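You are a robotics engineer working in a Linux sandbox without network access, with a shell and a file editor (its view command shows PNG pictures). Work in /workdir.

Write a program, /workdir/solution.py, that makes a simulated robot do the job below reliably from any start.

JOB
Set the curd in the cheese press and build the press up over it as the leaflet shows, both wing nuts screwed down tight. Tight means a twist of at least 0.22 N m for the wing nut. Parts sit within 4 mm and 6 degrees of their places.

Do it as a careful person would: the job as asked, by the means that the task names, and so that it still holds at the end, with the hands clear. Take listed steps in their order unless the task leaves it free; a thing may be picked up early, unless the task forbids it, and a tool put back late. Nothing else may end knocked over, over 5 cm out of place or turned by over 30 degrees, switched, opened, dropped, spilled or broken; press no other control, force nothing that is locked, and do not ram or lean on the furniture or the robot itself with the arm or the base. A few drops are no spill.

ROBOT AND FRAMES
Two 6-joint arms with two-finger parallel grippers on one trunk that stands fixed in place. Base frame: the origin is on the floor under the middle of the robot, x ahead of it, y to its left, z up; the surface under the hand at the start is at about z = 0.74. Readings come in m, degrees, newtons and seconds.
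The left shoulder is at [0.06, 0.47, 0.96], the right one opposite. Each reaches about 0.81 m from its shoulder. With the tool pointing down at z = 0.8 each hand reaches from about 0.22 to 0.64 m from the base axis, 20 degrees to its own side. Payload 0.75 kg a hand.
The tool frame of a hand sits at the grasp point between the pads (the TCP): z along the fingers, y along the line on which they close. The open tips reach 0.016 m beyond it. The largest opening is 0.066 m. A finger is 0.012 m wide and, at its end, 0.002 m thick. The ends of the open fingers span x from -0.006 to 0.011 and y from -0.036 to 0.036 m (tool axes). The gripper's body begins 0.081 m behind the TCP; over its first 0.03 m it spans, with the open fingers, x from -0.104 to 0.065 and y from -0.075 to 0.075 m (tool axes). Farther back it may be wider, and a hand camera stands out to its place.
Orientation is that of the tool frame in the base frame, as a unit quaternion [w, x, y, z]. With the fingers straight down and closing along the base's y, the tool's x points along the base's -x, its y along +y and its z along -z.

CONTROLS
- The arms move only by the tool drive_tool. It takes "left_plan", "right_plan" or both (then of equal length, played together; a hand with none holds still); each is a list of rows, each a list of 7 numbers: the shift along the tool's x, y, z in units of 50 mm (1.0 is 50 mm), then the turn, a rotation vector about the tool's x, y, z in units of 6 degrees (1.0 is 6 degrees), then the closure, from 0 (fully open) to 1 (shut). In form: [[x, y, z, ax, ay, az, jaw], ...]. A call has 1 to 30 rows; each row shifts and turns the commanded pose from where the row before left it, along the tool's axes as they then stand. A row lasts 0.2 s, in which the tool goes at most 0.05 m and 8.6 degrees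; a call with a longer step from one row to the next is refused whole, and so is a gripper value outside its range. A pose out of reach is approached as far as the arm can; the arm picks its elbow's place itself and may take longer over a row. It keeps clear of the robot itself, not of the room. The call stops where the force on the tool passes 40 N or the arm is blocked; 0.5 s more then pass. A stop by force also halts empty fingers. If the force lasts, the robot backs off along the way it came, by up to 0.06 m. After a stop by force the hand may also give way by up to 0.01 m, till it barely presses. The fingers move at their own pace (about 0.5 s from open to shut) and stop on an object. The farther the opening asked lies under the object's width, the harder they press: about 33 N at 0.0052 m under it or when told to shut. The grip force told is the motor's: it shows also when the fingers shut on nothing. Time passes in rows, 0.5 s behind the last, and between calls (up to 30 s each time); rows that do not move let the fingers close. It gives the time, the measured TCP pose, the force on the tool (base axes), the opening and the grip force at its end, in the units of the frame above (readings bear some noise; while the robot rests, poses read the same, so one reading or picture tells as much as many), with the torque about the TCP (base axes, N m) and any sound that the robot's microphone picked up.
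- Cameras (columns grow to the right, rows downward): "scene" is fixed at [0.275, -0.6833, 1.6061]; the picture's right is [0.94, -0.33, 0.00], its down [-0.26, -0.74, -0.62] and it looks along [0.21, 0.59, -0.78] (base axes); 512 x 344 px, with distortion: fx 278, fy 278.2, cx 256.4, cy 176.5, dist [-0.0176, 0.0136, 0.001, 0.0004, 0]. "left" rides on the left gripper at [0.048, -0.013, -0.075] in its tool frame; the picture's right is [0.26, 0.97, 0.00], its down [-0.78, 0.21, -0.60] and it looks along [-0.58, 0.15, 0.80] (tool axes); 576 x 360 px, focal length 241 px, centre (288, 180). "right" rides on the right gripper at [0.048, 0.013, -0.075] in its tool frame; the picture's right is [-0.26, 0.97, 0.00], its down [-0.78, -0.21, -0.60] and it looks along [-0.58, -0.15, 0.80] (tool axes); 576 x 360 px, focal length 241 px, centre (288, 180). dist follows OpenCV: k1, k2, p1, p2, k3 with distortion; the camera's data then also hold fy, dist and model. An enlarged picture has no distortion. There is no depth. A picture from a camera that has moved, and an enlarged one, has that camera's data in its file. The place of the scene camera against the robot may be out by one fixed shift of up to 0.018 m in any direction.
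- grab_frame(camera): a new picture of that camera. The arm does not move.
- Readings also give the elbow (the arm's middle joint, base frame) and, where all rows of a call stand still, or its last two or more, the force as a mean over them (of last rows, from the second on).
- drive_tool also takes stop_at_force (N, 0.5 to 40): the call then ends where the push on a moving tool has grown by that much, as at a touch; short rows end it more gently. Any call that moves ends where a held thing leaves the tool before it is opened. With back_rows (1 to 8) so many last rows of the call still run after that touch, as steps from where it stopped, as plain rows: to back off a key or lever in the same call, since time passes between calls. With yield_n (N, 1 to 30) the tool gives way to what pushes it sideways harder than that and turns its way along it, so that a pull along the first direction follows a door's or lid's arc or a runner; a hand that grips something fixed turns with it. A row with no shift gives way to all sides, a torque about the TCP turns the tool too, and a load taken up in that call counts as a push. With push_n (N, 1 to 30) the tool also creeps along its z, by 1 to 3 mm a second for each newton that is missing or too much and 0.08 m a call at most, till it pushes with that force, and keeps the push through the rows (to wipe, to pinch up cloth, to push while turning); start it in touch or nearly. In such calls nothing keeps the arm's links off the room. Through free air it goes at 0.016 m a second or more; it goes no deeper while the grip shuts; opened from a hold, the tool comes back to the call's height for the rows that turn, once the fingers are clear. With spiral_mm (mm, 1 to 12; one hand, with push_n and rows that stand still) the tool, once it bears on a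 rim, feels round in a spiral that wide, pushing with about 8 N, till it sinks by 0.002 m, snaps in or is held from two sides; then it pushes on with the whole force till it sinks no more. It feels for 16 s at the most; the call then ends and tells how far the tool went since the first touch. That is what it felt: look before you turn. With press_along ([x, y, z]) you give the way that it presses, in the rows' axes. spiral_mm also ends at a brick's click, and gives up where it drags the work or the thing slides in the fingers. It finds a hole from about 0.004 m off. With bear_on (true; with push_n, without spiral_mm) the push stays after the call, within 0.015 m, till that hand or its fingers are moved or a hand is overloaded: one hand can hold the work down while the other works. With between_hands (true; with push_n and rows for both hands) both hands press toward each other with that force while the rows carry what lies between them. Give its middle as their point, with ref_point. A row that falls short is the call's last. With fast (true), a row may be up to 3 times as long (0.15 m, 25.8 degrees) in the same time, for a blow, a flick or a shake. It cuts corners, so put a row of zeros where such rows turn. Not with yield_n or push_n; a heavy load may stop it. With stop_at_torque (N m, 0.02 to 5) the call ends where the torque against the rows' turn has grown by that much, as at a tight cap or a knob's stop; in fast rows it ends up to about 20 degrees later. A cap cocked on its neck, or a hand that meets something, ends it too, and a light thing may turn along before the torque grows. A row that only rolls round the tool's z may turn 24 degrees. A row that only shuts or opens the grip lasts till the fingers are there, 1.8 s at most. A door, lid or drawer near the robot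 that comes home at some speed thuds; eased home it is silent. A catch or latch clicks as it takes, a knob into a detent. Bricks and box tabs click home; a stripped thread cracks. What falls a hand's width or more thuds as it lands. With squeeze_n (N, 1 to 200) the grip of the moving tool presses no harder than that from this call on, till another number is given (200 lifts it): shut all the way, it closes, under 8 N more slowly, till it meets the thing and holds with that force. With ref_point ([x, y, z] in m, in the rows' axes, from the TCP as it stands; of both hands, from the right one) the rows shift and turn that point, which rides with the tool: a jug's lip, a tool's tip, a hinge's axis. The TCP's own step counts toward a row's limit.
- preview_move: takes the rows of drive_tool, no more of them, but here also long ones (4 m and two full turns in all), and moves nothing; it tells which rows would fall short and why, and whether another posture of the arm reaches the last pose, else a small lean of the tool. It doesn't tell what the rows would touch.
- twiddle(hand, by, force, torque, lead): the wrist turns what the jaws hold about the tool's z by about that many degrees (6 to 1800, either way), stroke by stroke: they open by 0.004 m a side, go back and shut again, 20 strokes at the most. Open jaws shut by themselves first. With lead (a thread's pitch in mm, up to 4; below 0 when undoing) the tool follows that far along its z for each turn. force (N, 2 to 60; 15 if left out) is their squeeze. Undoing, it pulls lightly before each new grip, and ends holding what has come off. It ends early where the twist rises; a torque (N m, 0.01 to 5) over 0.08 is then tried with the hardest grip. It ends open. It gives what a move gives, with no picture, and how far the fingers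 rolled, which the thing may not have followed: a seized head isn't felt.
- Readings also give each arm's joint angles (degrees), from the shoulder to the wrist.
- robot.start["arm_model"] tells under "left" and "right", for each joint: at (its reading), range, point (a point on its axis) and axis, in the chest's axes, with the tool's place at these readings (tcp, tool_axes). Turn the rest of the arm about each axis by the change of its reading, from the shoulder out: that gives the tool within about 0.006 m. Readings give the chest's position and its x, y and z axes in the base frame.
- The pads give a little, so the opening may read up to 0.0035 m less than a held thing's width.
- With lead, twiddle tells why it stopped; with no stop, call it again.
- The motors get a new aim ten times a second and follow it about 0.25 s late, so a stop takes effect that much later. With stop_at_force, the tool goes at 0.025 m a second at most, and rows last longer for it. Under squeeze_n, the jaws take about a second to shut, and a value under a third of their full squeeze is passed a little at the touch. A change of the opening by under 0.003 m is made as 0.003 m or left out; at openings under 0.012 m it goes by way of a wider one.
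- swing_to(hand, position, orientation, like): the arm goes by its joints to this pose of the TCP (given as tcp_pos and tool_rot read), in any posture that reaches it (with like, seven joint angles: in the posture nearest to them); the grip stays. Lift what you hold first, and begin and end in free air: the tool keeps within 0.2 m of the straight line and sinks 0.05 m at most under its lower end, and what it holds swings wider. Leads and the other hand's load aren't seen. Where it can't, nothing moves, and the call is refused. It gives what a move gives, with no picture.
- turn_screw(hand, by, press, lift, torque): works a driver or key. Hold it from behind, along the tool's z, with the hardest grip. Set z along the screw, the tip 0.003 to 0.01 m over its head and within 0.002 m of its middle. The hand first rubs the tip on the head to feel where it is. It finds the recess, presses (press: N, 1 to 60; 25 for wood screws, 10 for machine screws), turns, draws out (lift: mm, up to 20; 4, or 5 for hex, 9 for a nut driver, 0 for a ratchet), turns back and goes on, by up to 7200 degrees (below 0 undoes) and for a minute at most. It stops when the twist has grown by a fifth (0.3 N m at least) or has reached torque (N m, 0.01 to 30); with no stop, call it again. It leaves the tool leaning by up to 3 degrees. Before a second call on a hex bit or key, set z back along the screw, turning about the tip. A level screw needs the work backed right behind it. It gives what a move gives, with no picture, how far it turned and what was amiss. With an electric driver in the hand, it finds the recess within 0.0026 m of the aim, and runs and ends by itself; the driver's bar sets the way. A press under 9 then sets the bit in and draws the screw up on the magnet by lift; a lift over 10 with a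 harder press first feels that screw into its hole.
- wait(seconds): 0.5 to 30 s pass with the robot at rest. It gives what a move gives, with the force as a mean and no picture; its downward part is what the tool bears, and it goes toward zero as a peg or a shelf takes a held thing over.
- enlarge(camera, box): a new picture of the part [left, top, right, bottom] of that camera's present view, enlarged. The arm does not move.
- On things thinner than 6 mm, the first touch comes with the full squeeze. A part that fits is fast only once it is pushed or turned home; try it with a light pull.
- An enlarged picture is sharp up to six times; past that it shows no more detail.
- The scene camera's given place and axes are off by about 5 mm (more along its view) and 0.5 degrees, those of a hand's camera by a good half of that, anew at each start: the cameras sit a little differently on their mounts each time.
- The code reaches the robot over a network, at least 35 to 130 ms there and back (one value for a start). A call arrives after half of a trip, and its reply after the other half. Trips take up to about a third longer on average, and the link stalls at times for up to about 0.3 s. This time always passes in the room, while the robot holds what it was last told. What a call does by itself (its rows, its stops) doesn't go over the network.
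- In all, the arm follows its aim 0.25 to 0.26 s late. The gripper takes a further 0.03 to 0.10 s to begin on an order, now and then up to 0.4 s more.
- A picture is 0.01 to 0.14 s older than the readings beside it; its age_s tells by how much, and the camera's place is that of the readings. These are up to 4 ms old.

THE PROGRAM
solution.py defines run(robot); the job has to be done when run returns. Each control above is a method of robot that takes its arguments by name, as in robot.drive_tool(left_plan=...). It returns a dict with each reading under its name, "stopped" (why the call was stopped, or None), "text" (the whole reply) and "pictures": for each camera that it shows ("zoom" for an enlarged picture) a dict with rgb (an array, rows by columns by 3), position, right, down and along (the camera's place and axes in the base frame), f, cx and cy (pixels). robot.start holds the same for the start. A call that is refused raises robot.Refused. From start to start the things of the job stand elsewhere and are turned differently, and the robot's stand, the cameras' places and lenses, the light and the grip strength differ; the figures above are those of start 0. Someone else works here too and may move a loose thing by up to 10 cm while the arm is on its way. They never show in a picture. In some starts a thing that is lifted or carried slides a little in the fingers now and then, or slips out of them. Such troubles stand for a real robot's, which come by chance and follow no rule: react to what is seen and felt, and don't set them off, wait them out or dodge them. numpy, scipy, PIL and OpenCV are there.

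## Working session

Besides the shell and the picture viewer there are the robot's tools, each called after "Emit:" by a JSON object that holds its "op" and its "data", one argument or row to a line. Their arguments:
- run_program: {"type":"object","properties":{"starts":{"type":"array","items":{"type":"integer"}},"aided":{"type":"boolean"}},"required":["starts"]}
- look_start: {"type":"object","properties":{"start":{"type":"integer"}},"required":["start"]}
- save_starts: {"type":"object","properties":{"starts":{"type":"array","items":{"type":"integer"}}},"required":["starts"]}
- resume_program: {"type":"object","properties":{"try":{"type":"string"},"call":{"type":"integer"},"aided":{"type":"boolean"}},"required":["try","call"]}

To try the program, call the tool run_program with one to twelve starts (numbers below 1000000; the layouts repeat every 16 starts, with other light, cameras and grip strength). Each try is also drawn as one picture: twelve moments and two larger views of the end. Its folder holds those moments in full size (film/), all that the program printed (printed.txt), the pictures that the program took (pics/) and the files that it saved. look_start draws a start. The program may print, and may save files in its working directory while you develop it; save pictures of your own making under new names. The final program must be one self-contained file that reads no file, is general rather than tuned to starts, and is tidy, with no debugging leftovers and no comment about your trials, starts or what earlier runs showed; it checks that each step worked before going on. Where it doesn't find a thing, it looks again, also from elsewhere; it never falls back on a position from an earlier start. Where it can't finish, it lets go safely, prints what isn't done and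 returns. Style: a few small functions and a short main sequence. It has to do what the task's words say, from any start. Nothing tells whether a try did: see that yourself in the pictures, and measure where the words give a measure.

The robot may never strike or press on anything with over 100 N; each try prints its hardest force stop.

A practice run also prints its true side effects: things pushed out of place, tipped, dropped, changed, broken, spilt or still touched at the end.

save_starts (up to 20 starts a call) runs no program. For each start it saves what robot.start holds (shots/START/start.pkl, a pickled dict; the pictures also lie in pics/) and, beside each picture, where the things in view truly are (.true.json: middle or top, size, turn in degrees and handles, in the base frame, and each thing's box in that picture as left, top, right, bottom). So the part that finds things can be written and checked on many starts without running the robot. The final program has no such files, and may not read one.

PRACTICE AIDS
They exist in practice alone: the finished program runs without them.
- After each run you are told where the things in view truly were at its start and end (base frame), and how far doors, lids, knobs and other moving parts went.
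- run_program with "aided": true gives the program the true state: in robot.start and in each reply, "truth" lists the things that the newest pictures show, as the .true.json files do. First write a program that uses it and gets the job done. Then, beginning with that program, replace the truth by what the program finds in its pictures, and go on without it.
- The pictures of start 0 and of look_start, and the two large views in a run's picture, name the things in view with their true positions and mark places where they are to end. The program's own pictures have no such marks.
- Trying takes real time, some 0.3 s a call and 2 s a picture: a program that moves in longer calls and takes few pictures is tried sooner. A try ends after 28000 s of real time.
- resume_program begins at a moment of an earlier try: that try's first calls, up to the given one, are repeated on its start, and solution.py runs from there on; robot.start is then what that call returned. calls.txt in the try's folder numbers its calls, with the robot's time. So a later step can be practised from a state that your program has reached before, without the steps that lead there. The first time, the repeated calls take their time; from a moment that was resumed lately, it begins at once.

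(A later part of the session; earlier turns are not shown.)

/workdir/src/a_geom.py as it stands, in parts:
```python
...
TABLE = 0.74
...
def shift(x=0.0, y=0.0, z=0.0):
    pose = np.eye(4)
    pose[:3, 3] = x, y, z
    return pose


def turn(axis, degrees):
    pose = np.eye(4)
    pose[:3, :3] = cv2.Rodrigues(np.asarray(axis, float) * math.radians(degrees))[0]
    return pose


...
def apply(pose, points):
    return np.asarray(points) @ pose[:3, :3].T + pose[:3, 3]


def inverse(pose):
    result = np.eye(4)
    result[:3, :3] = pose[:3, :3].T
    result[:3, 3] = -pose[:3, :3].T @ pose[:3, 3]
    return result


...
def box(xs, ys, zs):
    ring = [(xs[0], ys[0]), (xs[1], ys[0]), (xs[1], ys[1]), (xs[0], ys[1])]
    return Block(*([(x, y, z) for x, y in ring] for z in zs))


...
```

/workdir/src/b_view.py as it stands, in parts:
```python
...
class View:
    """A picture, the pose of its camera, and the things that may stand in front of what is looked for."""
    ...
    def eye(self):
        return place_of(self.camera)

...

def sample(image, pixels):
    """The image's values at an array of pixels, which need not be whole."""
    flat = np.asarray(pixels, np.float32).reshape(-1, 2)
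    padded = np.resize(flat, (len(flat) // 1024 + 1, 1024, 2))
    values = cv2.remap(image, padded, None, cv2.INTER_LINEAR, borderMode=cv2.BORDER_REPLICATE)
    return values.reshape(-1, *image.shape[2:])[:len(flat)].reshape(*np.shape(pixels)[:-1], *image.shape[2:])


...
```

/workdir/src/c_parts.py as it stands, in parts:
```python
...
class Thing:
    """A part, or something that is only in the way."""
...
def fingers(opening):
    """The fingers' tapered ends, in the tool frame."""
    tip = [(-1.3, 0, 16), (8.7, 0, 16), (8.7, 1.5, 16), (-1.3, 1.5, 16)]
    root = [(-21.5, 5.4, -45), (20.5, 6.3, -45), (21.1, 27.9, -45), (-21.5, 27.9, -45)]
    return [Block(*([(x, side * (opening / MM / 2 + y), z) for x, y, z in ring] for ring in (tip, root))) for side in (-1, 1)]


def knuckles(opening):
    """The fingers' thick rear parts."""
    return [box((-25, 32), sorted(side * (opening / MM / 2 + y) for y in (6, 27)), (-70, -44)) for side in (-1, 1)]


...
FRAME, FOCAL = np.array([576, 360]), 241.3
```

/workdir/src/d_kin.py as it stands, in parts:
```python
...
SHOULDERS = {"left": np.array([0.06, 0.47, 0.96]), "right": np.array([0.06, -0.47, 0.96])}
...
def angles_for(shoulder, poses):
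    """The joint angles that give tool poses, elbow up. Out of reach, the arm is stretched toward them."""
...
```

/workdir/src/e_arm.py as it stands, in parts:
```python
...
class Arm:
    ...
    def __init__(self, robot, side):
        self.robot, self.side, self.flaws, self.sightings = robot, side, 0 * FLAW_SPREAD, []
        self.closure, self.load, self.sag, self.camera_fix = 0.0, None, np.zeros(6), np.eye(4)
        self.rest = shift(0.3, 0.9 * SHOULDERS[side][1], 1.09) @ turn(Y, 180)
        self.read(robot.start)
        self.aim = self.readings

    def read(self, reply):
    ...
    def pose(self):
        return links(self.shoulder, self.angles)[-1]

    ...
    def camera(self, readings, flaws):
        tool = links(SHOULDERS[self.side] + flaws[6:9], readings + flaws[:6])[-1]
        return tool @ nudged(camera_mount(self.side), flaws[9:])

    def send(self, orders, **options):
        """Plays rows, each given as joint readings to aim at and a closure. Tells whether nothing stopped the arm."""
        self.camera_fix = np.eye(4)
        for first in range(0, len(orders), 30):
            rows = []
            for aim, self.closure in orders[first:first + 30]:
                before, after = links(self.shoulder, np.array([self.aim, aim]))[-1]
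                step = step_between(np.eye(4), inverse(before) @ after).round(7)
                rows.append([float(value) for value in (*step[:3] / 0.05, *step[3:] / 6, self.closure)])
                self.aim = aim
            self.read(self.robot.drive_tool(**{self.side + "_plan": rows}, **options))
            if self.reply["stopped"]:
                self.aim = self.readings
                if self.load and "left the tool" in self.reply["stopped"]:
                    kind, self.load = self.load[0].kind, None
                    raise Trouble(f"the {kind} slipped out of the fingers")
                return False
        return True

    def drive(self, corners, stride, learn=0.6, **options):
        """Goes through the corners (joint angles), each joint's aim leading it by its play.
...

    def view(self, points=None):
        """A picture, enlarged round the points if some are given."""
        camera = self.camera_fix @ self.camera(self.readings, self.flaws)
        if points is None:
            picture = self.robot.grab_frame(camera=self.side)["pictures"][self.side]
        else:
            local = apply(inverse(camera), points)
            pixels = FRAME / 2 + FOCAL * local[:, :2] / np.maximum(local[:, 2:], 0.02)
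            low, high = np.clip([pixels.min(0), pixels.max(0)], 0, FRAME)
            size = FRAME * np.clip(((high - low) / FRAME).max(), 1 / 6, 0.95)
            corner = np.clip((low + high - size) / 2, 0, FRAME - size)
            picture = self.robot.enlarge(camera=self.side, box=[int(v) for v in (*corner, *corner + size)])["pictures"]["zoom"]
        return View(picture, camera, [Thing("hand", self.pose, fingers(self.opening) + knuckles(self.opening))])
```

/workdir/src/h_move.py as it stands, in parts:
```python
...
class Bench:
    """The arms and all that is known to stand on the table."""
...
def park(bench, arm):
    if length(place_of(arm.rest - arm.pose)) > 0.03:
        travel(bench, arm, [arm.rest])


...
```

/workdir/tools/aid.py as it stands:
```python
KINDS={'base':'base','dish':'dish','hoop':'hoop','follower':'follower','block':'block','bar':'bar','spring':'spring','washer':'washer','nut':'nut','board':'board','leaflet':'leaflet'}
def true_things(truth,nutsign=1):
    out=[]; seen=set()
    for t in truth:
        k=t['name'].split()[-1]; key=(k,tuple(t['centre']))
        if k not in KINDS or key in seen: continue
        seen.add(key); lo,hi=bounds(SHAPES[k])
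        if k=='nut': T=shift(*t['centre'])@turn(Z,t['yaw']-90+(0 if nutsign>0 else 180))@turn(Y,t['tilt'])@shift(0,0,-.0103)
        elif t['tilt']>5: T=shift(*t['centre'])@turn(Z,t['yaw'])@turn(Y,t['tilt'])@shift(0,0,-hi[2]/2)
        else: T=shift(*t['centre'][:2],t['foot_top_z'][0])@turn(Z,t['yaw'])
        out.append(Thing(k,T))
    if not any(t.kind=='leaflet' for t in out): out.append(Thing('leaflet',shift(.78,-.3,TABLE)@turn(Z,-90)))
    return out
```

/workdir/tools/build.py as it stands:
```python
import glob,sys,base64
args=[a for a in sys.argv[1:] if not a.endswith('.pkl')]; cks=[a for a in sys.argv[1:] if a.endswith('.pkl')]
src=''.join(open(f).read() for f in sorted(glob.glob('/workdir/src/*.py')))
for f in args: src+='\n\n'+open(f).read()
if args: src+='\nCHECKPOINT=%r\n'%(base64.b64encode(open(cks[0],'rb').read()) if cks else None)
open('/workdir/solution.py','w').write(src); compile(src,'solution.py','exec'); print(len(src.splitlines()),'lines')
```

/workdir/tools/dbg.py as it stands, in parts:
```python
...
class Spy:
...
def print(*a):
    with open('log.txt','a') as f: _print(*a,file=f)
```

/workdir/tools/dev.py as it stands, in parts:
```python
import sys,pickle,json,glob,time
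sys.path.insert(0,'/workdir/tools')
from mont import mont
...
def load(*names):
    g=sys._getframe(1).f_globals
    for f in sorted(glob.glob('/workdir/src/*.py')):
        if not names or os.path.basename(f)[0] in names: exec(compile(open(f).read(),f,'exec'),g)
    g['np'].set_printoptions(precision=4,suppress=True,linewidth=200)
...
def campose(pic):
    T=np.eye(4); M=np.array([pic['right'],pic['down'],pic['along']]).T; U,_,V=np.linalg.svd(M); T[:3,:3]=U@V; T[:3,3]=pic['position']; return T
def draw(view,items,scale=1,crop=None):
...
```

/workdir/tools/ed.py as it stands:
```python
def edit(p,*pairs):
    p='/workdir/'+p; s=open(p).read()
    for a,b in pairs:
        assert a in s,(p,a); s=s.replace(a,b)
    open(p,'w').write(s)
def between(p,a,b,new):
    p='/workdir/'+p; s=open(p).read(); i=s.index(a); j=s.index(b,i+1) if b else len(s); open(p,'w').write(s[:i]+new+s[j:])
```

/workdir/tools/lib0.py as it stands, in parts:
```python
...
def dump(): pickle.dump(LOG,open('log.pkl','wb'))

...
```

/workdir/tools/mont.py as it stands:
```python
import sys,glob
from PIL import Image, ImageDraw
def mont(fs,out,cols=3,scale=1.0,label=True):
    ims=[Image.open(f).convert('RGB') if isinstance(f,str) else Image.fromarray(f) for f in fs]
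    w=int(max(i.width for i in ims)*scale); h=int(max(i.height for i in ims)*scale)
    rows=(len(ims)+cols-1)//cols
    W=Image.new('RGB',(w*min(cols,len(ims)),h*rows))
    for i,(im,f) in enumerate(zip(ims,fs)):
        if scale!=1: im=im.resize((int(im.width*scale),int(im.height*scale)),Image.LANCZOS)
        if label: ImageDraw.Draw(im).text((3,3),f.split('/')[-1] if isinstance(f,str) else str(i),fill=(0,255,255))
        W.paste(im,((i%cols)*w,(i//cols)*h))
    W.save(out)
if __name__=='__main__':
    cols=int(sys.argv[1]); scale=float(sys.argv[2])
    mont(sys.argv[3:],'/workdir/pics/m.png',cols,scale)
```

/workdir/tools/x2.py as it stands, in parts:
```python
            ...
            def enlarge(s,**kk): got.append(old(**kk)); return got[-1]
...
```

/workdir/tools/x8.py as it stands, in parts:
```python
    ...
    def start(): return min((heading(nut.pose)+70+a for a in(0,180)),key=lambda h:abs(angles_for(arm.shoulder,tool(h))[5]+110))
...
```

```bash
cd /workdir; cp -r src src_old26
python3 - <<'E'
import sys; sys.path.insert(0,'/workdir/tools')
from ed import *
edit('src/e_arm.py',("self.rest = shift(0.3, 0.9 * SHOULDERS[side][1], 1.09) @ turn(Y, 180)",
 "self.rest = shift(*SHOULDERS[side]) @ turn(Z, -75 * np.sign(SHOULDERS[side][1])) @ shift(0.24, 0, 0.13) @ turn(Y, 180)"))
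between('src/e_arm.py','    def view(self, points=None):',None,'''    def view(self, points):
        """A picture, enlarged round the points."""
        view = enlarged(self.robot, self.side, self.camera(self.readings, self.flaws), FOCAL, FRAME, points)
        view.screens = [Thing("hand", self.pose, fingers(self.opening) + knuckles(self.opening))]
        return view
''')
edit('src/e_arm.py',("self.closure, self.load, self.sag, self.camera_fix = 0.0, None, np.zeros(6), np.eye(4)","self.closure, self.load, self.sag = 0.0, None, np.zeros(6)"),("        self.camera_fix = np.eye(4)\n",""))
edit('src/b_view.py',('def sample(image','''def enlarged(robot, name, camera, focal, frame, points):
    """The named camera's view, enlarged round the points."""
    local = apply(inverse(camera), points)
    pixels = frame / 2 + focal * local[:, :2] / np.maximum(local[:, 2:], 0.02)
    low, high = np.clip([pixels.min(0), pixels.max(0)], 0, frame)
    size = frame * np.clip(((high - low) / frame).max(), 1 / 6, 0.95)
    corner = np.clip((low + high - size) / 2, 0, frame - size)
    return View(robot.enlarge(camera=name, box=[int(v) for v in (*corner, *corner + size)])["pictures"]["zoom"], camera)


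def sample(image'''))
E
cat > tools/x10.py <<'E'
def run(robot):
    robot=Spy(robot); bench=Bench(robot)
    for arm in bench.arms:
        arm.drive([angles_for(arm.shoulder,shift(0,0,max(0,1.06-arm.pose[2,3]))@arm.pose)],.03); park(bench,arm)
    whole=robot.grab_frame(camera='scene')['pictures']['scene']; truth=robot.truth
    C=np.eye(4); C[:3]=np.array([whole[k] for k in('right','down','along','position')]).T; tiles=[]
    for x,y in itertools.product((.27,.47,.67),np.arange(-.5,.51,.2)):
        P=np.array([x,y,TABLE])+np.array(list(itertools.product((-.1,.1),(-.1,.1),(0,.03))))
        enlarged(robot,'scene',C,whole['f'],np.array(whole['rgb'].shape[1::-1]),P); tiles.append(LAST['reply']['pictures']['zoom'])
    pickle.dump(dict(whole=whole,tiles=tiles,truth=truth),open('tiles.pkl','wb'))
E
python3 tools/build.py tools/aid.py tools/dbg.py tools/x10.py; cat tools/dev.py tools/fake.py | head -50
```

```text
1260 lines
import sys,pickle,json,glob,time
sys.path.insert(0,'/workdir/tools')
from mont import mont
import os
def load(*names):
    g=sys._getframe(1).f_globals
    for f in sorted(glob.glob('/workdir/src/*.py')):
        if not names or os.path.basename(f)[0] in names: exec(compile(open(f).read(),f,'exec'),g)
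    g['np'].set_printoptions(precision=4,suppress=True,linewidth=200)
import numpy as np, cv2
def campose(pic):
    T=np.eye(4); M=np.array([pic['right'],pic['down'],pic['along']]).T; U,_,V=np.linalg.svd(M); T[:3,:3]=U@V; T[:3,3]=pic['position']; return T
def draw(view,items,scale=1,crop=None):
    im=np.clip(view.colours,0,255).astype(np.uint8).copy()
    if scale!=1: im=cv2.resize(im,None,fx=scale,fy=scale,interpolation=cv2.INTER_CUBIC)
    for k,(solids,pose) in enumerate(items):
        _,px,_=view.outline(solids,pose,4/scale)
        for u in (px+0.5)*scale-0.5:
            x,y=int(round(u[0])),int(round(u[1]))
            if 0<=y<im.shape[0] and 0<=x<im.shape[1]: im[y,x]=[(0,255,0),(0,255,255),(255,0,255),(255,255,0)][k%4]
    return im
# kinematic stand-in: no physics, no pictures
from dev import *
from lay import truth
class Fake:
    Refused=RuntimeError
    def __init__(s,n,G):
        s.G=G; s.start=pickle.load(open(f'/workdir/shots/{n%16}/start.pkl','rb')); s.r=dict(s.start); s.r['stopped']=None; s.r['text']=''; s.calls=0; s.rows=0; s.width=None; s.T={}
        for k in('left','right'):
            T=G['shift'](*s.r[k+'_tcp_pos']); T[:3,:3]=G['Rotation'].from_quat(np.roll(s.r[k+'_tool_rot'],-1)).as_matrix(); s.T[k]=T
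    def drive_tool(s,left_plan=None,right_plan=None,**k):
        G=s.G; s.calls+=1
        for side,plan in(('left',left_plan),('right',right_plan)):
            if not plan: continue
            assert len(plan)<=30
            for r in plan:
                r=np.array(r,float); s.rows+=1
                assert np.linalg.norm(r[:3])<=1 and (np.linalg.norm(r[3:6])*6<=8.6 or (abs(r[5])<=4 and np.abs(r[3:5]).max()<1e-9)),r
                s.T[side]=s.T[side]@G['shift'](*r[:3]*.05)@G['turn'](r[3:6]*6,1)
            s.r[side+'_tcp_pos']=s.T[side][:3,3]; s.r[side+'_tool_rot']=np.roll(G['Rotation'].from_matrix(s.T[side][:3,:3]).as_quat(),1)
            s.r[side+'_opening']=max(.066*(1-r[6]),s.width or 0)
        return dict(s.r)
```

Emit:
{"op": "run_program", "data": {
  "starts": [16,18,20,23,24,28,30,31],
  "aided": true
}}

```text
start 16: the program ran to its end; ended at 10 s after 23 calls; force stops 0; side effects: none; picture: runs/027_start16/film.png
truly, at the start (base frame, m): press base middle [0.425, -0.034, 0.857], turned -95.0 degrees; whey dish middle [0.323, 0.253, 0.752], turned 163.0 degrees; curd hoop middle [0.631, 0.119, 0.777], turned -166.0 degrees; round follower middle [0.601, 0.397, 0.756], turned 79.0 degrees; pusher block middle [0.238, 0.01, 0.762], turned -37.0 degrees; cross bar middle [0.226, -0.338, 0.749], turned -80.0 degrees; coil spring middle [0.553, -0.181, 0.76], turned -81.0 degrees; coil spring middle [0.598, -0.303, 0.76], turned -8.0 degrees; cross bar middle [0.348, -0.36, 0.749], turned -85.0 degrees; brass washer middle [0.505, -0.347, 0.757], turned -73.0 degrees; brass washer middle [0.521, -0.4, 0.757], turned -73.0 degrees; wing nut middle [0.587, -0.033, 0.748], turned 37.0 degrees; wing nut middle [0.251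, -0.112, 0.748], turned 26.0 degrees; press parts board middle [0.475, -0.335, 0.751], turned -73.0 degrees
truly, at the end (base frame, m): press base middle [0.425, -0.034, 0.857], turned -95.0 degrees; whey dish middle [0.323, 0.253, 0.752], turned 163.0 degrees; curd hoop middle [0.631, 0.119, 0.777], turned -166.0 degrees; round follower middle [0.601, 0.397, 0.756], turned 79.0 degrees; pusher block middle [0.238, 0.01, 0.762], turned -37.0 degrees; cross bar middle [0.226, -0.338, 0.749], turned -80.0 degrees; coil spring middle [0.553, -0.181, 0.76], turned -81.0 degrees; coil spring middle [0.598, -0.303, 0.76], turned -8.0 degrees; cross bar middle [0.348, -0.36, 0.749], turned -85.0 degrees; brass washer middle [0.505, -0.347, 0.757], turned -73.0 degrees; brass washer middle [0.521, -0.4, 0.757], turned -73.0 degrees; wing nut middle [0.587, -0.033, 0.748], turned 37.0 degrees; wing nut middle [0.251, -0.112, 0.748], turned 26.0 degrees

start 18: the program ran to its end; ended at 8 s after 23 calls; force stops 0; side effects: none; picture: runs/027_start18/film.png
truly, at the start (base frame, m): press base middle [0.456, -0.005, 0.857], turned 98.0 degrees; whey dish middle [0.314, 0.252, 0.752], turned -79.0 degrees; curd hoop middle [0.497, 0.244, 0.777], turned -53.0 degrees; round follower middle [0.486, 0.405, 0.756], turned 93.0 degrees; pusher block middle [0.367, 0.461, 0.762], turned 46.0 degrees; cross bar middle [0.306, -0.266, 0.749], turned -92.0 degrees; coil spring middle [0.224, -0.128, 0.76], turned 169.0 degrees; coil spring middle [0.572, -0.232, 0.76], turned 12.0 degrees; cross bar middle [0.257, 0.017, 0.749], turned -84.0 degrees; brass washer middle [0.451, -0.342, 0.757], turned -85.0 degrees; brass washer middle [0.456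, -0.397, 0.757], turned -85.0 degrees; wing nut middle [0.546, -0.317, 0.748], turned 51.0 degrees; wing nut middle [0.366, -0.396, 0.747], turned -118.0 degrees; press parts board middle [0.424, -0.324, 0.751], turned -85.0 degrees; leaflet middle [0.723, -0.205, 0.873], turned -91.0 degrees
truly, at the end (base frame, m): press base middle [0.456, -0.005, 0.857], turned 98.0 degrees; whey dish middle [0.314, 0.252, 0.752], turned -79.0 degrees; curd hoop middle [0.497, 0.244, 0.777], turned -53.0 degrees; round follower middle [0.486, 0.405, 0.756], turned 93.0 degrees; pusher block middle [0.367, 0.461, 0.762], turned 46.0 degrees; cross bar middle [0.306, -0.266, 0.749], turned -92.0 degrees; coil spring middle [0.224, -0.128, 0.76], turned 169.0 degrees; coil spring middle [0.572, -0.232, 0.76], turned 12.0 degrees; cross bar middle [0.257, 0.017, 0.749], turned -84.0 degrees; brass washer middle [0.451, -0.342, 0.757], turned -85.0 degrees; brass washer middle [0.456, -0.397, 0.757], turned -85.0 degrees; wing nut middle [0.546, -0.317, 0.748], turned 51.0 degrees; wing nut middle [0.366, -0.396, 0.747], turned -118.0 degrees

start 20: the program ran to its end; ended at 10 s after 23 calls; force stops 0; side effects: none; picture: runs/027_start20/film.png
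truly, at the start (base frame, m): press base middle [0.37, 0.042, 0.857], turned -92.0 degrees; whey dish middle [0.387, 0.283, 0.752], turned -108.0 degrees; curd hoop middle [0.699, 0.183, 0.777], turned 28.0 degrees; round follower middle [0.649, 0.397, 0.756], turned 118.0 degrees; pusher block middle [0.352, 0.422, 0.762], turned -2.0 degrees; cross bar middle [0.277, -0.291, 0.749], turned 85.0 degrees; coil spring middle [0.448, -0.34, 0.76], turned -82.0 degrees; coil spring middle [0.628, 0.024, 0.76], turned -82.0 degrees; cross bar middle [0.372, -0.235, 0.749], turned -75.0 degrees; brass washer middle [0.584, -0.245, 0.757], turned -87.0 degrees; brass washer middle [0.587, -0.3, 0.757], turned -87.0 degrees; wing nut middle [0.449, -0.393, 0.748], turned 155.0 degrees; wing nut middle [0.5, -0.03, 0.748], turned -172.0 degrees; press parts board middle [0.558, -0.226, 0.751], turned -87.0 degrees
truly, at the end (base frame, m): press base middle [0.37, 0.042, 0.857], turned -92.0 degrees; whey dish middle [0.387, 0.283, 0.752], turned -108.0 degrees; curd hoop middle [0.699, 0.183, 0.777], turned 28.0 degrees; round follower middle [0.649, 0.397, 0.756], turned 118.0 degrees; pusher block middle [0.352, 0.422, 0.762], turned -2.0 degrees; cross bar middle [0.277, -0.291, 0.749], turned 85.0 degrees; coil spring middle [0.448, -0.34, 0.76], turned -82.0 degrees; coil spring middle [0.628, 0.024, 0.76], turned -82.0 degrees; cross bar middle [0.372, -0.235, 0.749], turned -75.0 degrees; brass washer middle [0.584, -0.245, 0.757], turned -87.0 degrees; brass washer middle [0.587, -0.3, 0.757], turned -87.0 degrees; wing nut middle [0.449, -0.393, 0.748], turned 155.0 degrees; wing nut middle [0.5, -0.03, 0.748], turned -172.0 degrees

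start 23: the program ran to its end; ended at 9 s after 23 calls; force stops 0; side effects: none; picture: runs/027_start23/film.png
truly, at the start (base frame, m): press base middle [0.465, 0.05, 0.857], turned -90.0 degrees; whey dish middle [0.344, 0.277, 0.752], turned 96.0 degrees; curd hoop middle [0.652, 0.078, 0.777], turned -15.0 degrees; round follower middle [0.446, 0.463, 0.756], turned 115.0 degrees; pusher block middle [0.301, 0.424, 0.762], turned -61.0 degrees; cross bar middle [0.306, -0.166, 0.749], turned 89.0 degrees; coil spring middle [0.496, -0.373, 0.76], turned -56.0 degrees; coil spring middle [0.607, -0.068, 0.76], turned 17.0 degrees; cross bar middle [0.383, -0.278, 0.749], turned -102.0 degrees; brass washer middle [0.553, -0.244, 0.757], turned -86.0 degrees; brass washer middle [0.557, -0.299, 0.757], turned -86.0 degrees; wing nut middle [0.524, -0.104, 0.748], turned 179.0 degrees; wing nut middle [0.589, -0.373, 0.748], turned -23.0 degrees; press parts board middle [0.527, -0.226, 0.751], turned -86.0 degrees
truly, at the end (base frame, m): press base middle [0.465, 0.05, 0.857], turned -90.0 degrees; whey dish middle [0.344, 0.277, 0.752], turned 96.0 degrees; curd hoop middle [0.652, 0.078, 0.777], turned -15.0 degrees; round follower middle [0.446, 0.463, 0.756], turned 115.0 degrees; pusher block middle [0.301, 0.424, 0.762], turned -61.0 degrees; cross bar middle [0.306, -0.166, 0.749], turned 89.0 degrees; coil spring middle [0.496, -0.373, 0.76], turned -56.0 degrees; coil spring middle [0.607, -0.068, 0.76], turned 17.0 degrees; cross bar middle [0.383, -0.278, 0.749], turned -102.0 degrees; brass washer middle [0.553, -0.244, 0.757], turned -86.0 degrees; brass washer middle [0.557, -0.299, 0.757], turned -86.0 degrees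; wing nut middle [0.524, -0.104, 0.748], turned 179.0 degrees; wing nut middle [0.589, -0.373, 0.748], turned -23.0 degrees

start 24: the program ran to its end; ended at 9 s after 23 calls; force stops 0; side effects: none; picture: runs/027_start24/film.png
truly, at the start (base frame, m): press base middle [0.434, 0.047, 0.857], turned -91.0 degrees; whey dish middle [0.397, 0.295, 0.752], turned -85.0 degrees; curd hoop middle [0.664, 0.076, 0.777], turned 11.0 degrees; round follower middle [0.663, 0.306, 0.756], turned -111.0 degrees; pusher block middle [0.377, 0.435, 0.762], turned 148.0 degrees; cross bar middle [0.265, -0.201, 0.749], turned -95.0 degrees; coil spring middle [0.3, 0.123, 0.76], turned -129.0 degrees; coil spring middle [0.605, -0.172, 0.76], turned -10.0 degrees; cross bar middle [0.405, -0.251, 0.749], turned -96.0 degrees; brass washer middle [0.535, -0.282, 0.757], turned -86.0 degrees; brass washer middle [0.539, -0.337, 0.757], turned -86.0 degrees; wing nut middle [0.613, -0.101, 0.748], turned 23.0 degrees; wing nut middle [0.482, -0.274, 0.756], turned -90.0 degrees; press parts board middle [0.509, -0.264, 0.751], turned -86.0 degrees
truly, at the end (base frame, m): press base middle [0.434, 0.047, 0.857], turned -91.0 degrees; whey dish middle [0.397, 0.295, 0.752], turned -85.0 degrees; curd hoop middle [0.664, 0.076, 0.777], turned 11.0 degrees; round follower middle [0.663, 0.306, 0.756], turned -111.0 degrees; pusher block middle [0.377, 0.435, 0.762], turned 148.0 degrees; cross bar middle [0.265, -0.201, 0.749], turned -95.0 degrees; coil spring middle [0.3, 0.123, 0.76], turned -129.0 degrees; coil spring middle [0.605, -0.172, 0.76], turned -10.0 degrees; cross bar middle [0.405, -0.251, 0.749], turned -96.0 degrees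; brass washer middle [0.535, -0.282, 0.757], turned -86.0 degrees; brass washer middle [0.539, -0.337, 0.757], turned -86.0 degrees; wing nut middle [0.613, -0.101, 0.748], turned 23.0 degrees; wing nut middle [0.482, -0.274, 0.756], turned -90.0 degrees

start 28: the program ran to its end; ended at 10 s after 23 calls; force stops 0; side effects: none; picture: runs/027_start28/film.png
truly, at the start (base frame, m): press base middle [0.548, 0.032, 0.857], turned 7.0 degrees; whey dish middle [0.28, 0.254, 0.752], turned -88.0 degrees; curd hoop middle [0.501, 0.22, 0.777], turned 18.0 degrees; round follower middle [0.415, 0.411, 0.756], turned -43.0 degrees; pusher block middle [0.23, 0.009, 0.762], turned -117.0 degrees; cross bar middle [0.396, -0.117, 0.749], turned -3.0 degrees; coil spring middle [0.467, -0.455, 0.76], turned 24.0 degrees; coil spring middle [0.559, -0.178, 0.76], turned 98.0 degrees; cross bar middle [0.317, -0.351, 0.749], turned 79.0 degrees; brass washer middle [0.49, -0.305, 0.757], turned -90.0 degrees; brass washer middle [0.49, -0.36, 0.757], turned -90.0 degrees; wing nut middle [0.327, 0.045, 0.748], turned 160.0 degrees; wing nut middle [0.407, -0.425, 0.748], turned 110.0 degrees; press parts board middle [0.465, -0.285, 0.751], turned -90.0 degrees; leaflet middle [0.711, -0.333, 0.873], turned -88.0 degrees
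truly, at the end (base frame, m): press base middle [0.548, 0.032, 0.857], turned 7.0 degrees; whey dish middle [0.28, 0.254, 0.752], turned -88.0 degrees; curd hoop middle [0.501, 0.22, 0.777], turned 18.0 degrees; round follower middle [0.415, 0.411, 0.756], turned -43.0 degrees; pusher block middle [0.23, 0.009, 0.762], turned -117.0 degrees; cross bar middle [0.396, -0.117, 0.749], turned -3.0 degrees; coil spring middle [0.467, -0.455, 0.76], turned 24.0 degrees; coil spring middle [0.559, -0.178, 0.76], turned 98.0 degrees; cross bar middle [0.317, -0.351, 0.749], turned 79.0 degrees; brass washer middle [0.49, -0.305, 0.757], turned -90.0 degrees; brass washer middle [0.49, -0.36, 0.757], turned -90.0 degrees; wing nut middle [0.327, 0.045, 0.748], turned 160.0 degrees; wing nut middle [0.407, -0.425, 0.748], turned 110.0 degrees

start 30: the program ran to its end; ended at 9 s after 23 calls; force stops 0; side effects: none; picture: runs/027_start30/film.png
truly, at the start (base frame, m): press base middle [0.461, 0.036, 0.857], turned -18.0 degrees; whey dish middle [0.301, 0.331, 0.752], turned -85.0 degrees; curd hoop middle [0.528, 0.253, 0.777], turned -78.0 degrees; round follower middle [0.555, 0.509, 0.756], turned -15.0 degrees; pusher block middle [0.27, 0.514, 0.762], turned -178.0 degrees; cross bar middle [0.268, -0.269, 0.749], turned 77.0 degrees; coil spring middle [0.263, 0.105, 0.76], turned 65.0 degrees; coil spring middle [0.262, -0.014, 0.76], turned 138.0 degrees; cross bar middle [0.36, -0.24, 0.749], turned -90.0 degrees; brass washer middle [0.49, -0.255, 0.757], turned -90.0 degrees; brass washer middle [0.49, -0.31, 0.757], turned -90.0 degrees; wing nut middle [0.408, -0.242, 0.748], turned 49.0 degrees; wing nut middle [0.549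, -0.157, 0.748], turned 179.0 degrees; press parts board middle [0.465, -0.235, 0.751], turned -90.0 degrees; leaflet middle [0.743, -0.216, 0.873], turned -91.0 degrees
truly, at the end (base frame, m): press base middle [0.461, 0.036, 0.857], turned -18.0 degrees; whey dish middle [0.301, 0.331, 0.752], turned -85.0 degrees; curd hoop middle [0.528, 0.253, 0.777], turned -78.0 degrees; round follower middle [0.555, 0.509, 0.756], turned -15.0 degrees; pusher block middle [0.27, 0.514, 0.762], turned -178.0 degrees; cross bar middle [0.268, -0.269, 0.749], turned 77.0 degrees; coil spring middle [0.263, 0.105, 0.76], turned 65.0 degrees; coil spring middle [0.262, -0.014, 0.76], turned 138.0 degrees; cross bar middle [0.36, -0.24, 0.749], turned -90.0 degrees; brass washer middle [0.49, -0.255, 0.757], turned -90.0 degrees; brass washer middle [0.49, -0.31, 0.757], turned -90.0 degrees; wing nut middle [0.408, -0.242, 0.748], turned 49.0 degrees; wing nut middle [0.549, -0.157, 0.748], turned 179.0 degrees

start 31: the program ran to its end; ended at 10 s after 23 calls; force stops 0; side effects: none; picture: runs/027_start31/film.png
truly, at the start (base frame, m): press base middle [0.473, -0.001, 0.857], turned -94.0 degrees; whey dish middle [0.372, 0.24, 0.752], turned -81.0 degrees; curd hoop middle [0.688, 0.126, 0.777], turned -81.0 degrees; round follower middle [0.638, 0.302, 0.756], turned 177.0 degrees; pusher block middle [0.536, 0.501, 0.762], turned 128.0 degrees; cross bar middle [0.298, -0.19, 0.749], turned 81.0 degrees; coil spring middle [0.305, -0.008, 0.76], turned -39.0 degrees; coil spring middle [0.6, -0.041, 0.76], turned -48.0 degrees; cross bar middle [0.399, -0.312, 0.749], turned -83.0 degrees; brass washer middle [0.545, -0.308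, 0.757], turned -81.0 degrees; brass washer middle [0.554, -0.363, 0.757], turned -81.0 degrees; wing nut middle [0.549, -0.414, 0.748], turned -59.0 degrees; wing nut middle [0.476, -0.315, 0.756], turned -105.0 degrees; press parts board middle [0.517, -0.292, 0.751], turned -81.0 degrees
truly, at the end (base frame, m): press base middle [0.473, -0.001, 0.857], turned -94.0 degrees; whey dish middle [0.372, 0.24, 0.752], turned -81.0 degrees; curd hoop middle [0.688, 0.126, 0.777], turned -81.0 degrees; round follower middle [0.638, 0.302, 0.756], turned 177.0 degrees; pusher block middle [0.536, 0.501, 0.762], turned 128.0 degrees; cross bar middle [0.298, -0.19, 0.749], turned 81.0 degrees; coil spring middle [0.305, -0.008, 0.76], turned -39.0 degrees; coil spring middle [0.6, -0.041, 0.76], turned -48.0 degrees; cross bar middle [0.399, -0.312, 0.749], turned -83.0 degrees; brass washer middle [0.545, -0.308, 0.757], turned -81.0 degrees; brass washer middle [0.554, -0.363, 0.757], turned -81.0 degrees; wing nut middle [0.549, -0.414, 0.748], turned -59.0 degrees; wing nut middle [0.476, -0.315, 0.756], turned -105.0 degrees
```

```bash
cd /workdir; python3 - <<'E'
import pickle,cv2,numpy as np
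d=pickle.load(open('runs/027_start24/tiles.pkl','rb'))
print([(t['rgb'].shape[:2],round(t['f'])) for t in d['tiles']][:7])
ims=[cv2.resize(d['whole']['rgb'],(512,344))]+[cv2.resize(d['tiles'][k]['rgb'],(512,344)) for k in (1,3,7,8,9,14,15,16)]
cv2.imwrite('pics/m.png',np.vstack([np.hstack(ims[i:i+3]) for i in(0,3,6)])[:,:,::-1])
E
```

```text
[((346, 512), 1422), ((346, 512), 1544), ((346, 512), 1203), ((346, 512), 1397), ((346, 512), 1607), ((346, 512), 1834), ((346, 512), 1540)]
```

View /workdir/pics/m.png

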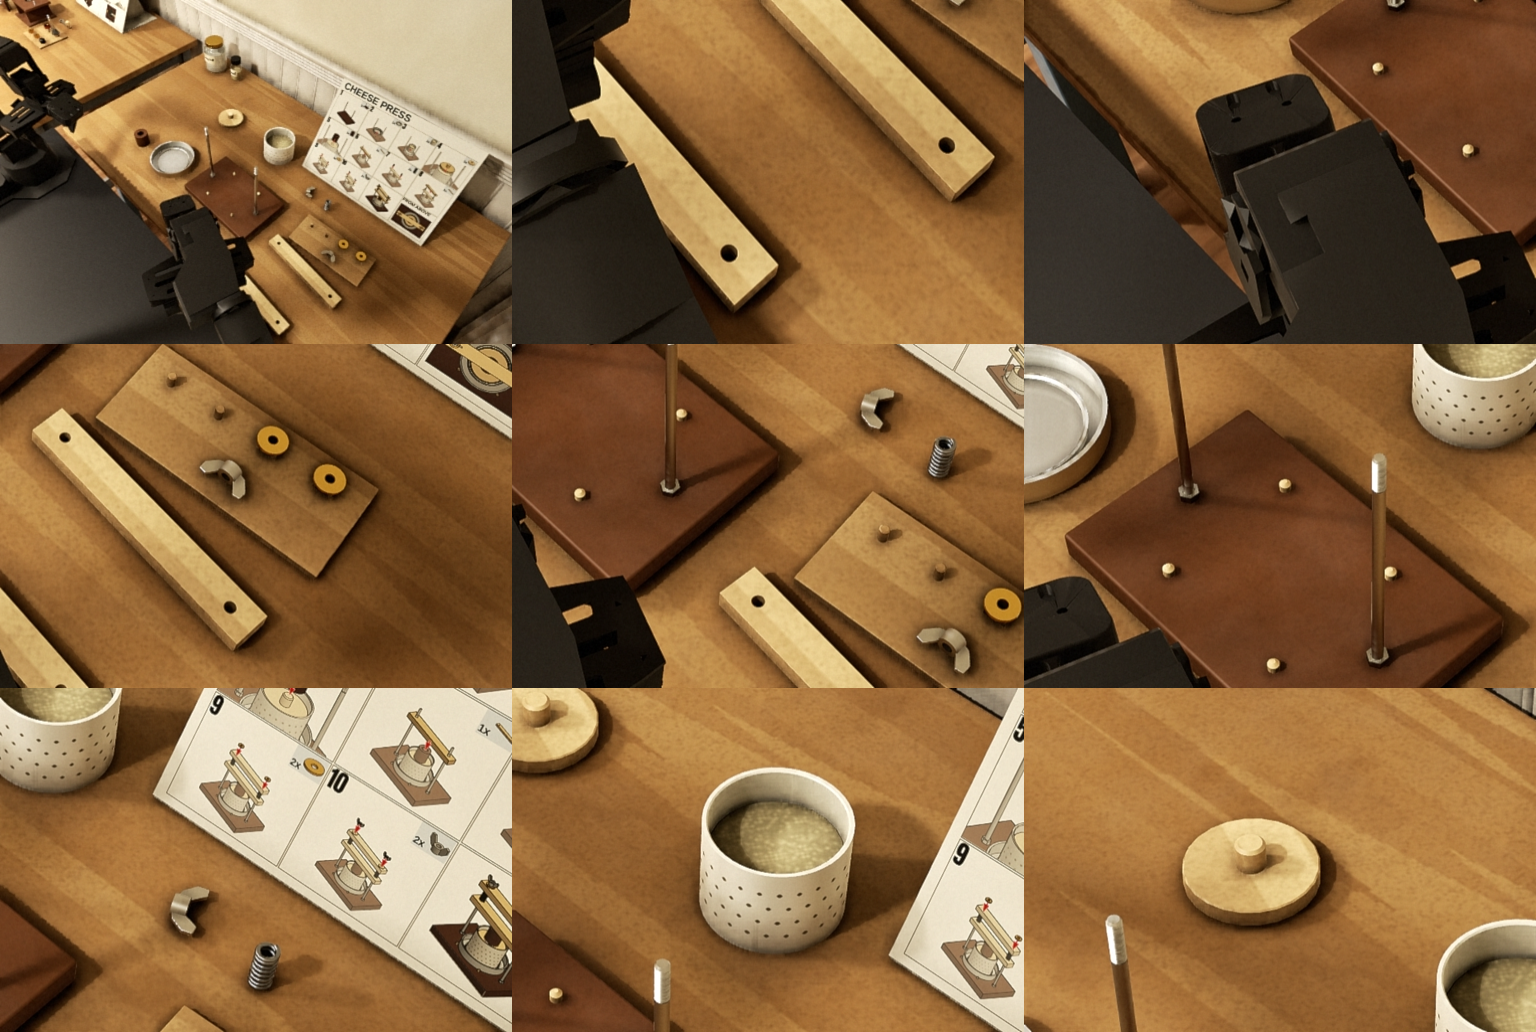

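```bash
cd /workdir; python3 - <<'E'
import pickle,cv2,numpy as np,glob
np.set_printoptions(precision=2,suppress=True)
P=[]
for n in range(16):
    s=pickle.load(open(f'shots/{n}/start.pkl','rb')); p=s['pictures']['scene']; P.append(p); print(n,np.array(p['position']),np.array(p['along']),round(p['f']),p['rgb'].shape[:2],end=' | ')
    if n%2: print()
ims=[]
for f in sorted(glob.glob('runs/027_*/tiles.pkl')):
    p=pickle.load(open(f,'rb'))['whole']; print(f[9:16],np.array(p['position']),np.array(p['along']),round(p['f'])); ims.append(cv2.resize(p['rgb'],(384,258)))
cv2.imwrite('pics/m.png',np.vstack([np.hstack(ims[i:i+4]) for i in(0,4)])[:,:,::-1])
print([j['range'] for j in s['arm_model']['right']['joints']] if isinstance(s['arm_model']['right'],dict) and 'joints' in s['arm_model']['right'] else s['arm_model']['right'])
E
```

```text
0 [ 0.28 -0.68  1.61] [ 0.21  0.59 -0.78] 278 (344, 512) | 1 [ 0.21 -0.64  1.62] [ 0.19  0.52 -0.83] 332 (344, 512) | 
2 [-0.06 -0.61  1.53] [ 0.47  0.57 -0.68] 367 (344, 512) | 3 [ 0.25 -0.6   1.67] [ 0.22  0.55 -0.81] 304 (344, 512) | 
4 [ 0.02 -0.61  2.  ] [ 0.36  0.4  -0.84] 396 (344, 512) | 5 [ 0.08 -0.6   1.64] [ 0.32  0.54 -0.78] 324 (344, 512) | 
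6 [-0.25  0.7   1.2 ] [ 0.66 -0.65 -0.39] 444 (344, 512) | 7 [ 0.11 -0.54  1.61] [ 0.36  0.51 -0.78] 325 (344, 512) | 
8 [ 0.17 -0.49  1.69] [ 0.28  0.48 -0.83] 328 (344, 512) | 9 [-0.23  0.65  1.83] [ 0.45 -0.51 -0.73] 458 (344, 512) | 
10 [-0.22 -0.59  1.89] [ 0.42  0.43 -0.8 ] 458 (344, 512) | 11 [-0.27 -0.71  1.4 ] [ 0.61  0.56 -0.56] 358 (344, 512) | 
12 [-0.15  0.5   1.99] [ 0.4  -0.39 -0.83] 454 (344, 512) | 13 [0.24 0.8  1.52] [ 0.28 -0.65 -0.71] 330 (344, 512) | 
14 [ 0.15 -0.07  1.9 ] [ 0.27  0.12 -0.95] 361 (344, 512) | 15 [-0.27  0.73  1.84] [ 0.54 -0.48 -0.69] 458 (344, 512) | 
start16 [ 0.25 -0.61  1.67] [ 0.24  0.5  -0.83] 270
start18 [0.01 0.12 1.83] [ 0.35 -0.08 -0.93] 398
start20 [ 0.08 -0.52  1.64] [ 0.4   0.45 -0.8 ] 297
start23 [ 0.06 -0.16  2.16] [ 0.28  0.11 -0.95] 458
start24 [ 0.02 -0.44  1.68] [ 0.44  0.43 -0.79] 372
start28 [ 0.04 -0.05  1.81] [ 0.4   0.02 -0.92] 386
start30 [ 0.15 -0.17  1.88] [ 0.29  0.19 -0.94] 363
start31 [ 0.04 -0.13  2.18] [ 0.29  0.07 -0.95] 458
{'at': [39.85, 4.84, 0.0, 94.28, 0.04, 82.03, 39.56], 'range': [[-175.0, 175.0], [-104.0, 70.0], [0.0, 0.0], [2.0, 178.0], [-175.0, 175.0], [-105.0, 126.0], [-175.0, 175.0]], 'point': [[0.06, -0.47, -0.0481], [0.06, -0.47, 0.0], [0.06, -0.47, 0.0], [0.125, -0.4158, 0.2939], [0.2766, -0.2892, 0.2622], [0.3524, -0.2259, 0.2464], [0.3507, -0.2272, 0.1416]], 'axis': [[0.0, 0.0, 1.0], [-0.6408, 0.7677, 0.0], [0.0, 0.0, 0.0], [-0.6408, 0.7677, 0.0], [0.758, 0.6327, -0.1585], [-0.6407, 0.7678, 0.0008], [-0.0159, -0.0122, -0.9998]], 'slides': [False, False, False, False, False, False, False], 'tcp': [0.3493, -0.2284, 0.0467], 'tool_axes': [[-0.9999, -0.004, 0.0151], [-0.0042, 0.9999, -0.0122], [-0.0151, -0.0122, -0.9998]]}
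```

View /workdir/pics/m.png

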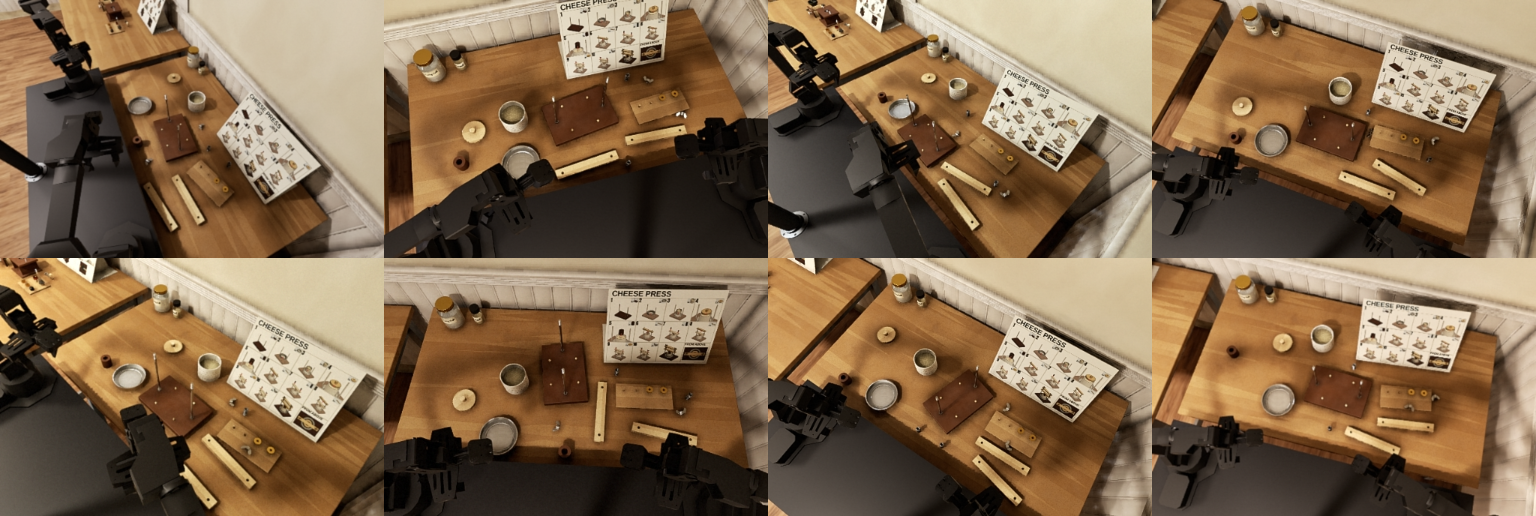

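```bash
cd /workdir
cat > tools/s1.py <<'E'
from dev import *; load(); exec(open('/workdir/tools/aid.py').read())
ims=[]
for n in (18,28,30):
    d=pickle.load(open(f'/workdir/runs/027_start{n}/tiles.pkl','rb')); v=View(d['whole'],campose(d['whole']))
    T=[t for t in true_things(d['truth']) if t.kind in('leaflet','base','board')]
    print([t for t in d['truth'] if t['name']=='leaflet'])
    ims.append(draw(v,[(t.solids,t.pose) for t in T]+[([box((-210,210),(-96,96),(0,265))],T[-1].pose)],2)[:460,400:1000])
cv2.imwrite('/workdir/pics/m.png',np.hstack(ims)[:,:,::-1])
E
cd tools; python3 s1.py
```

```text
[]
[]
[]
```

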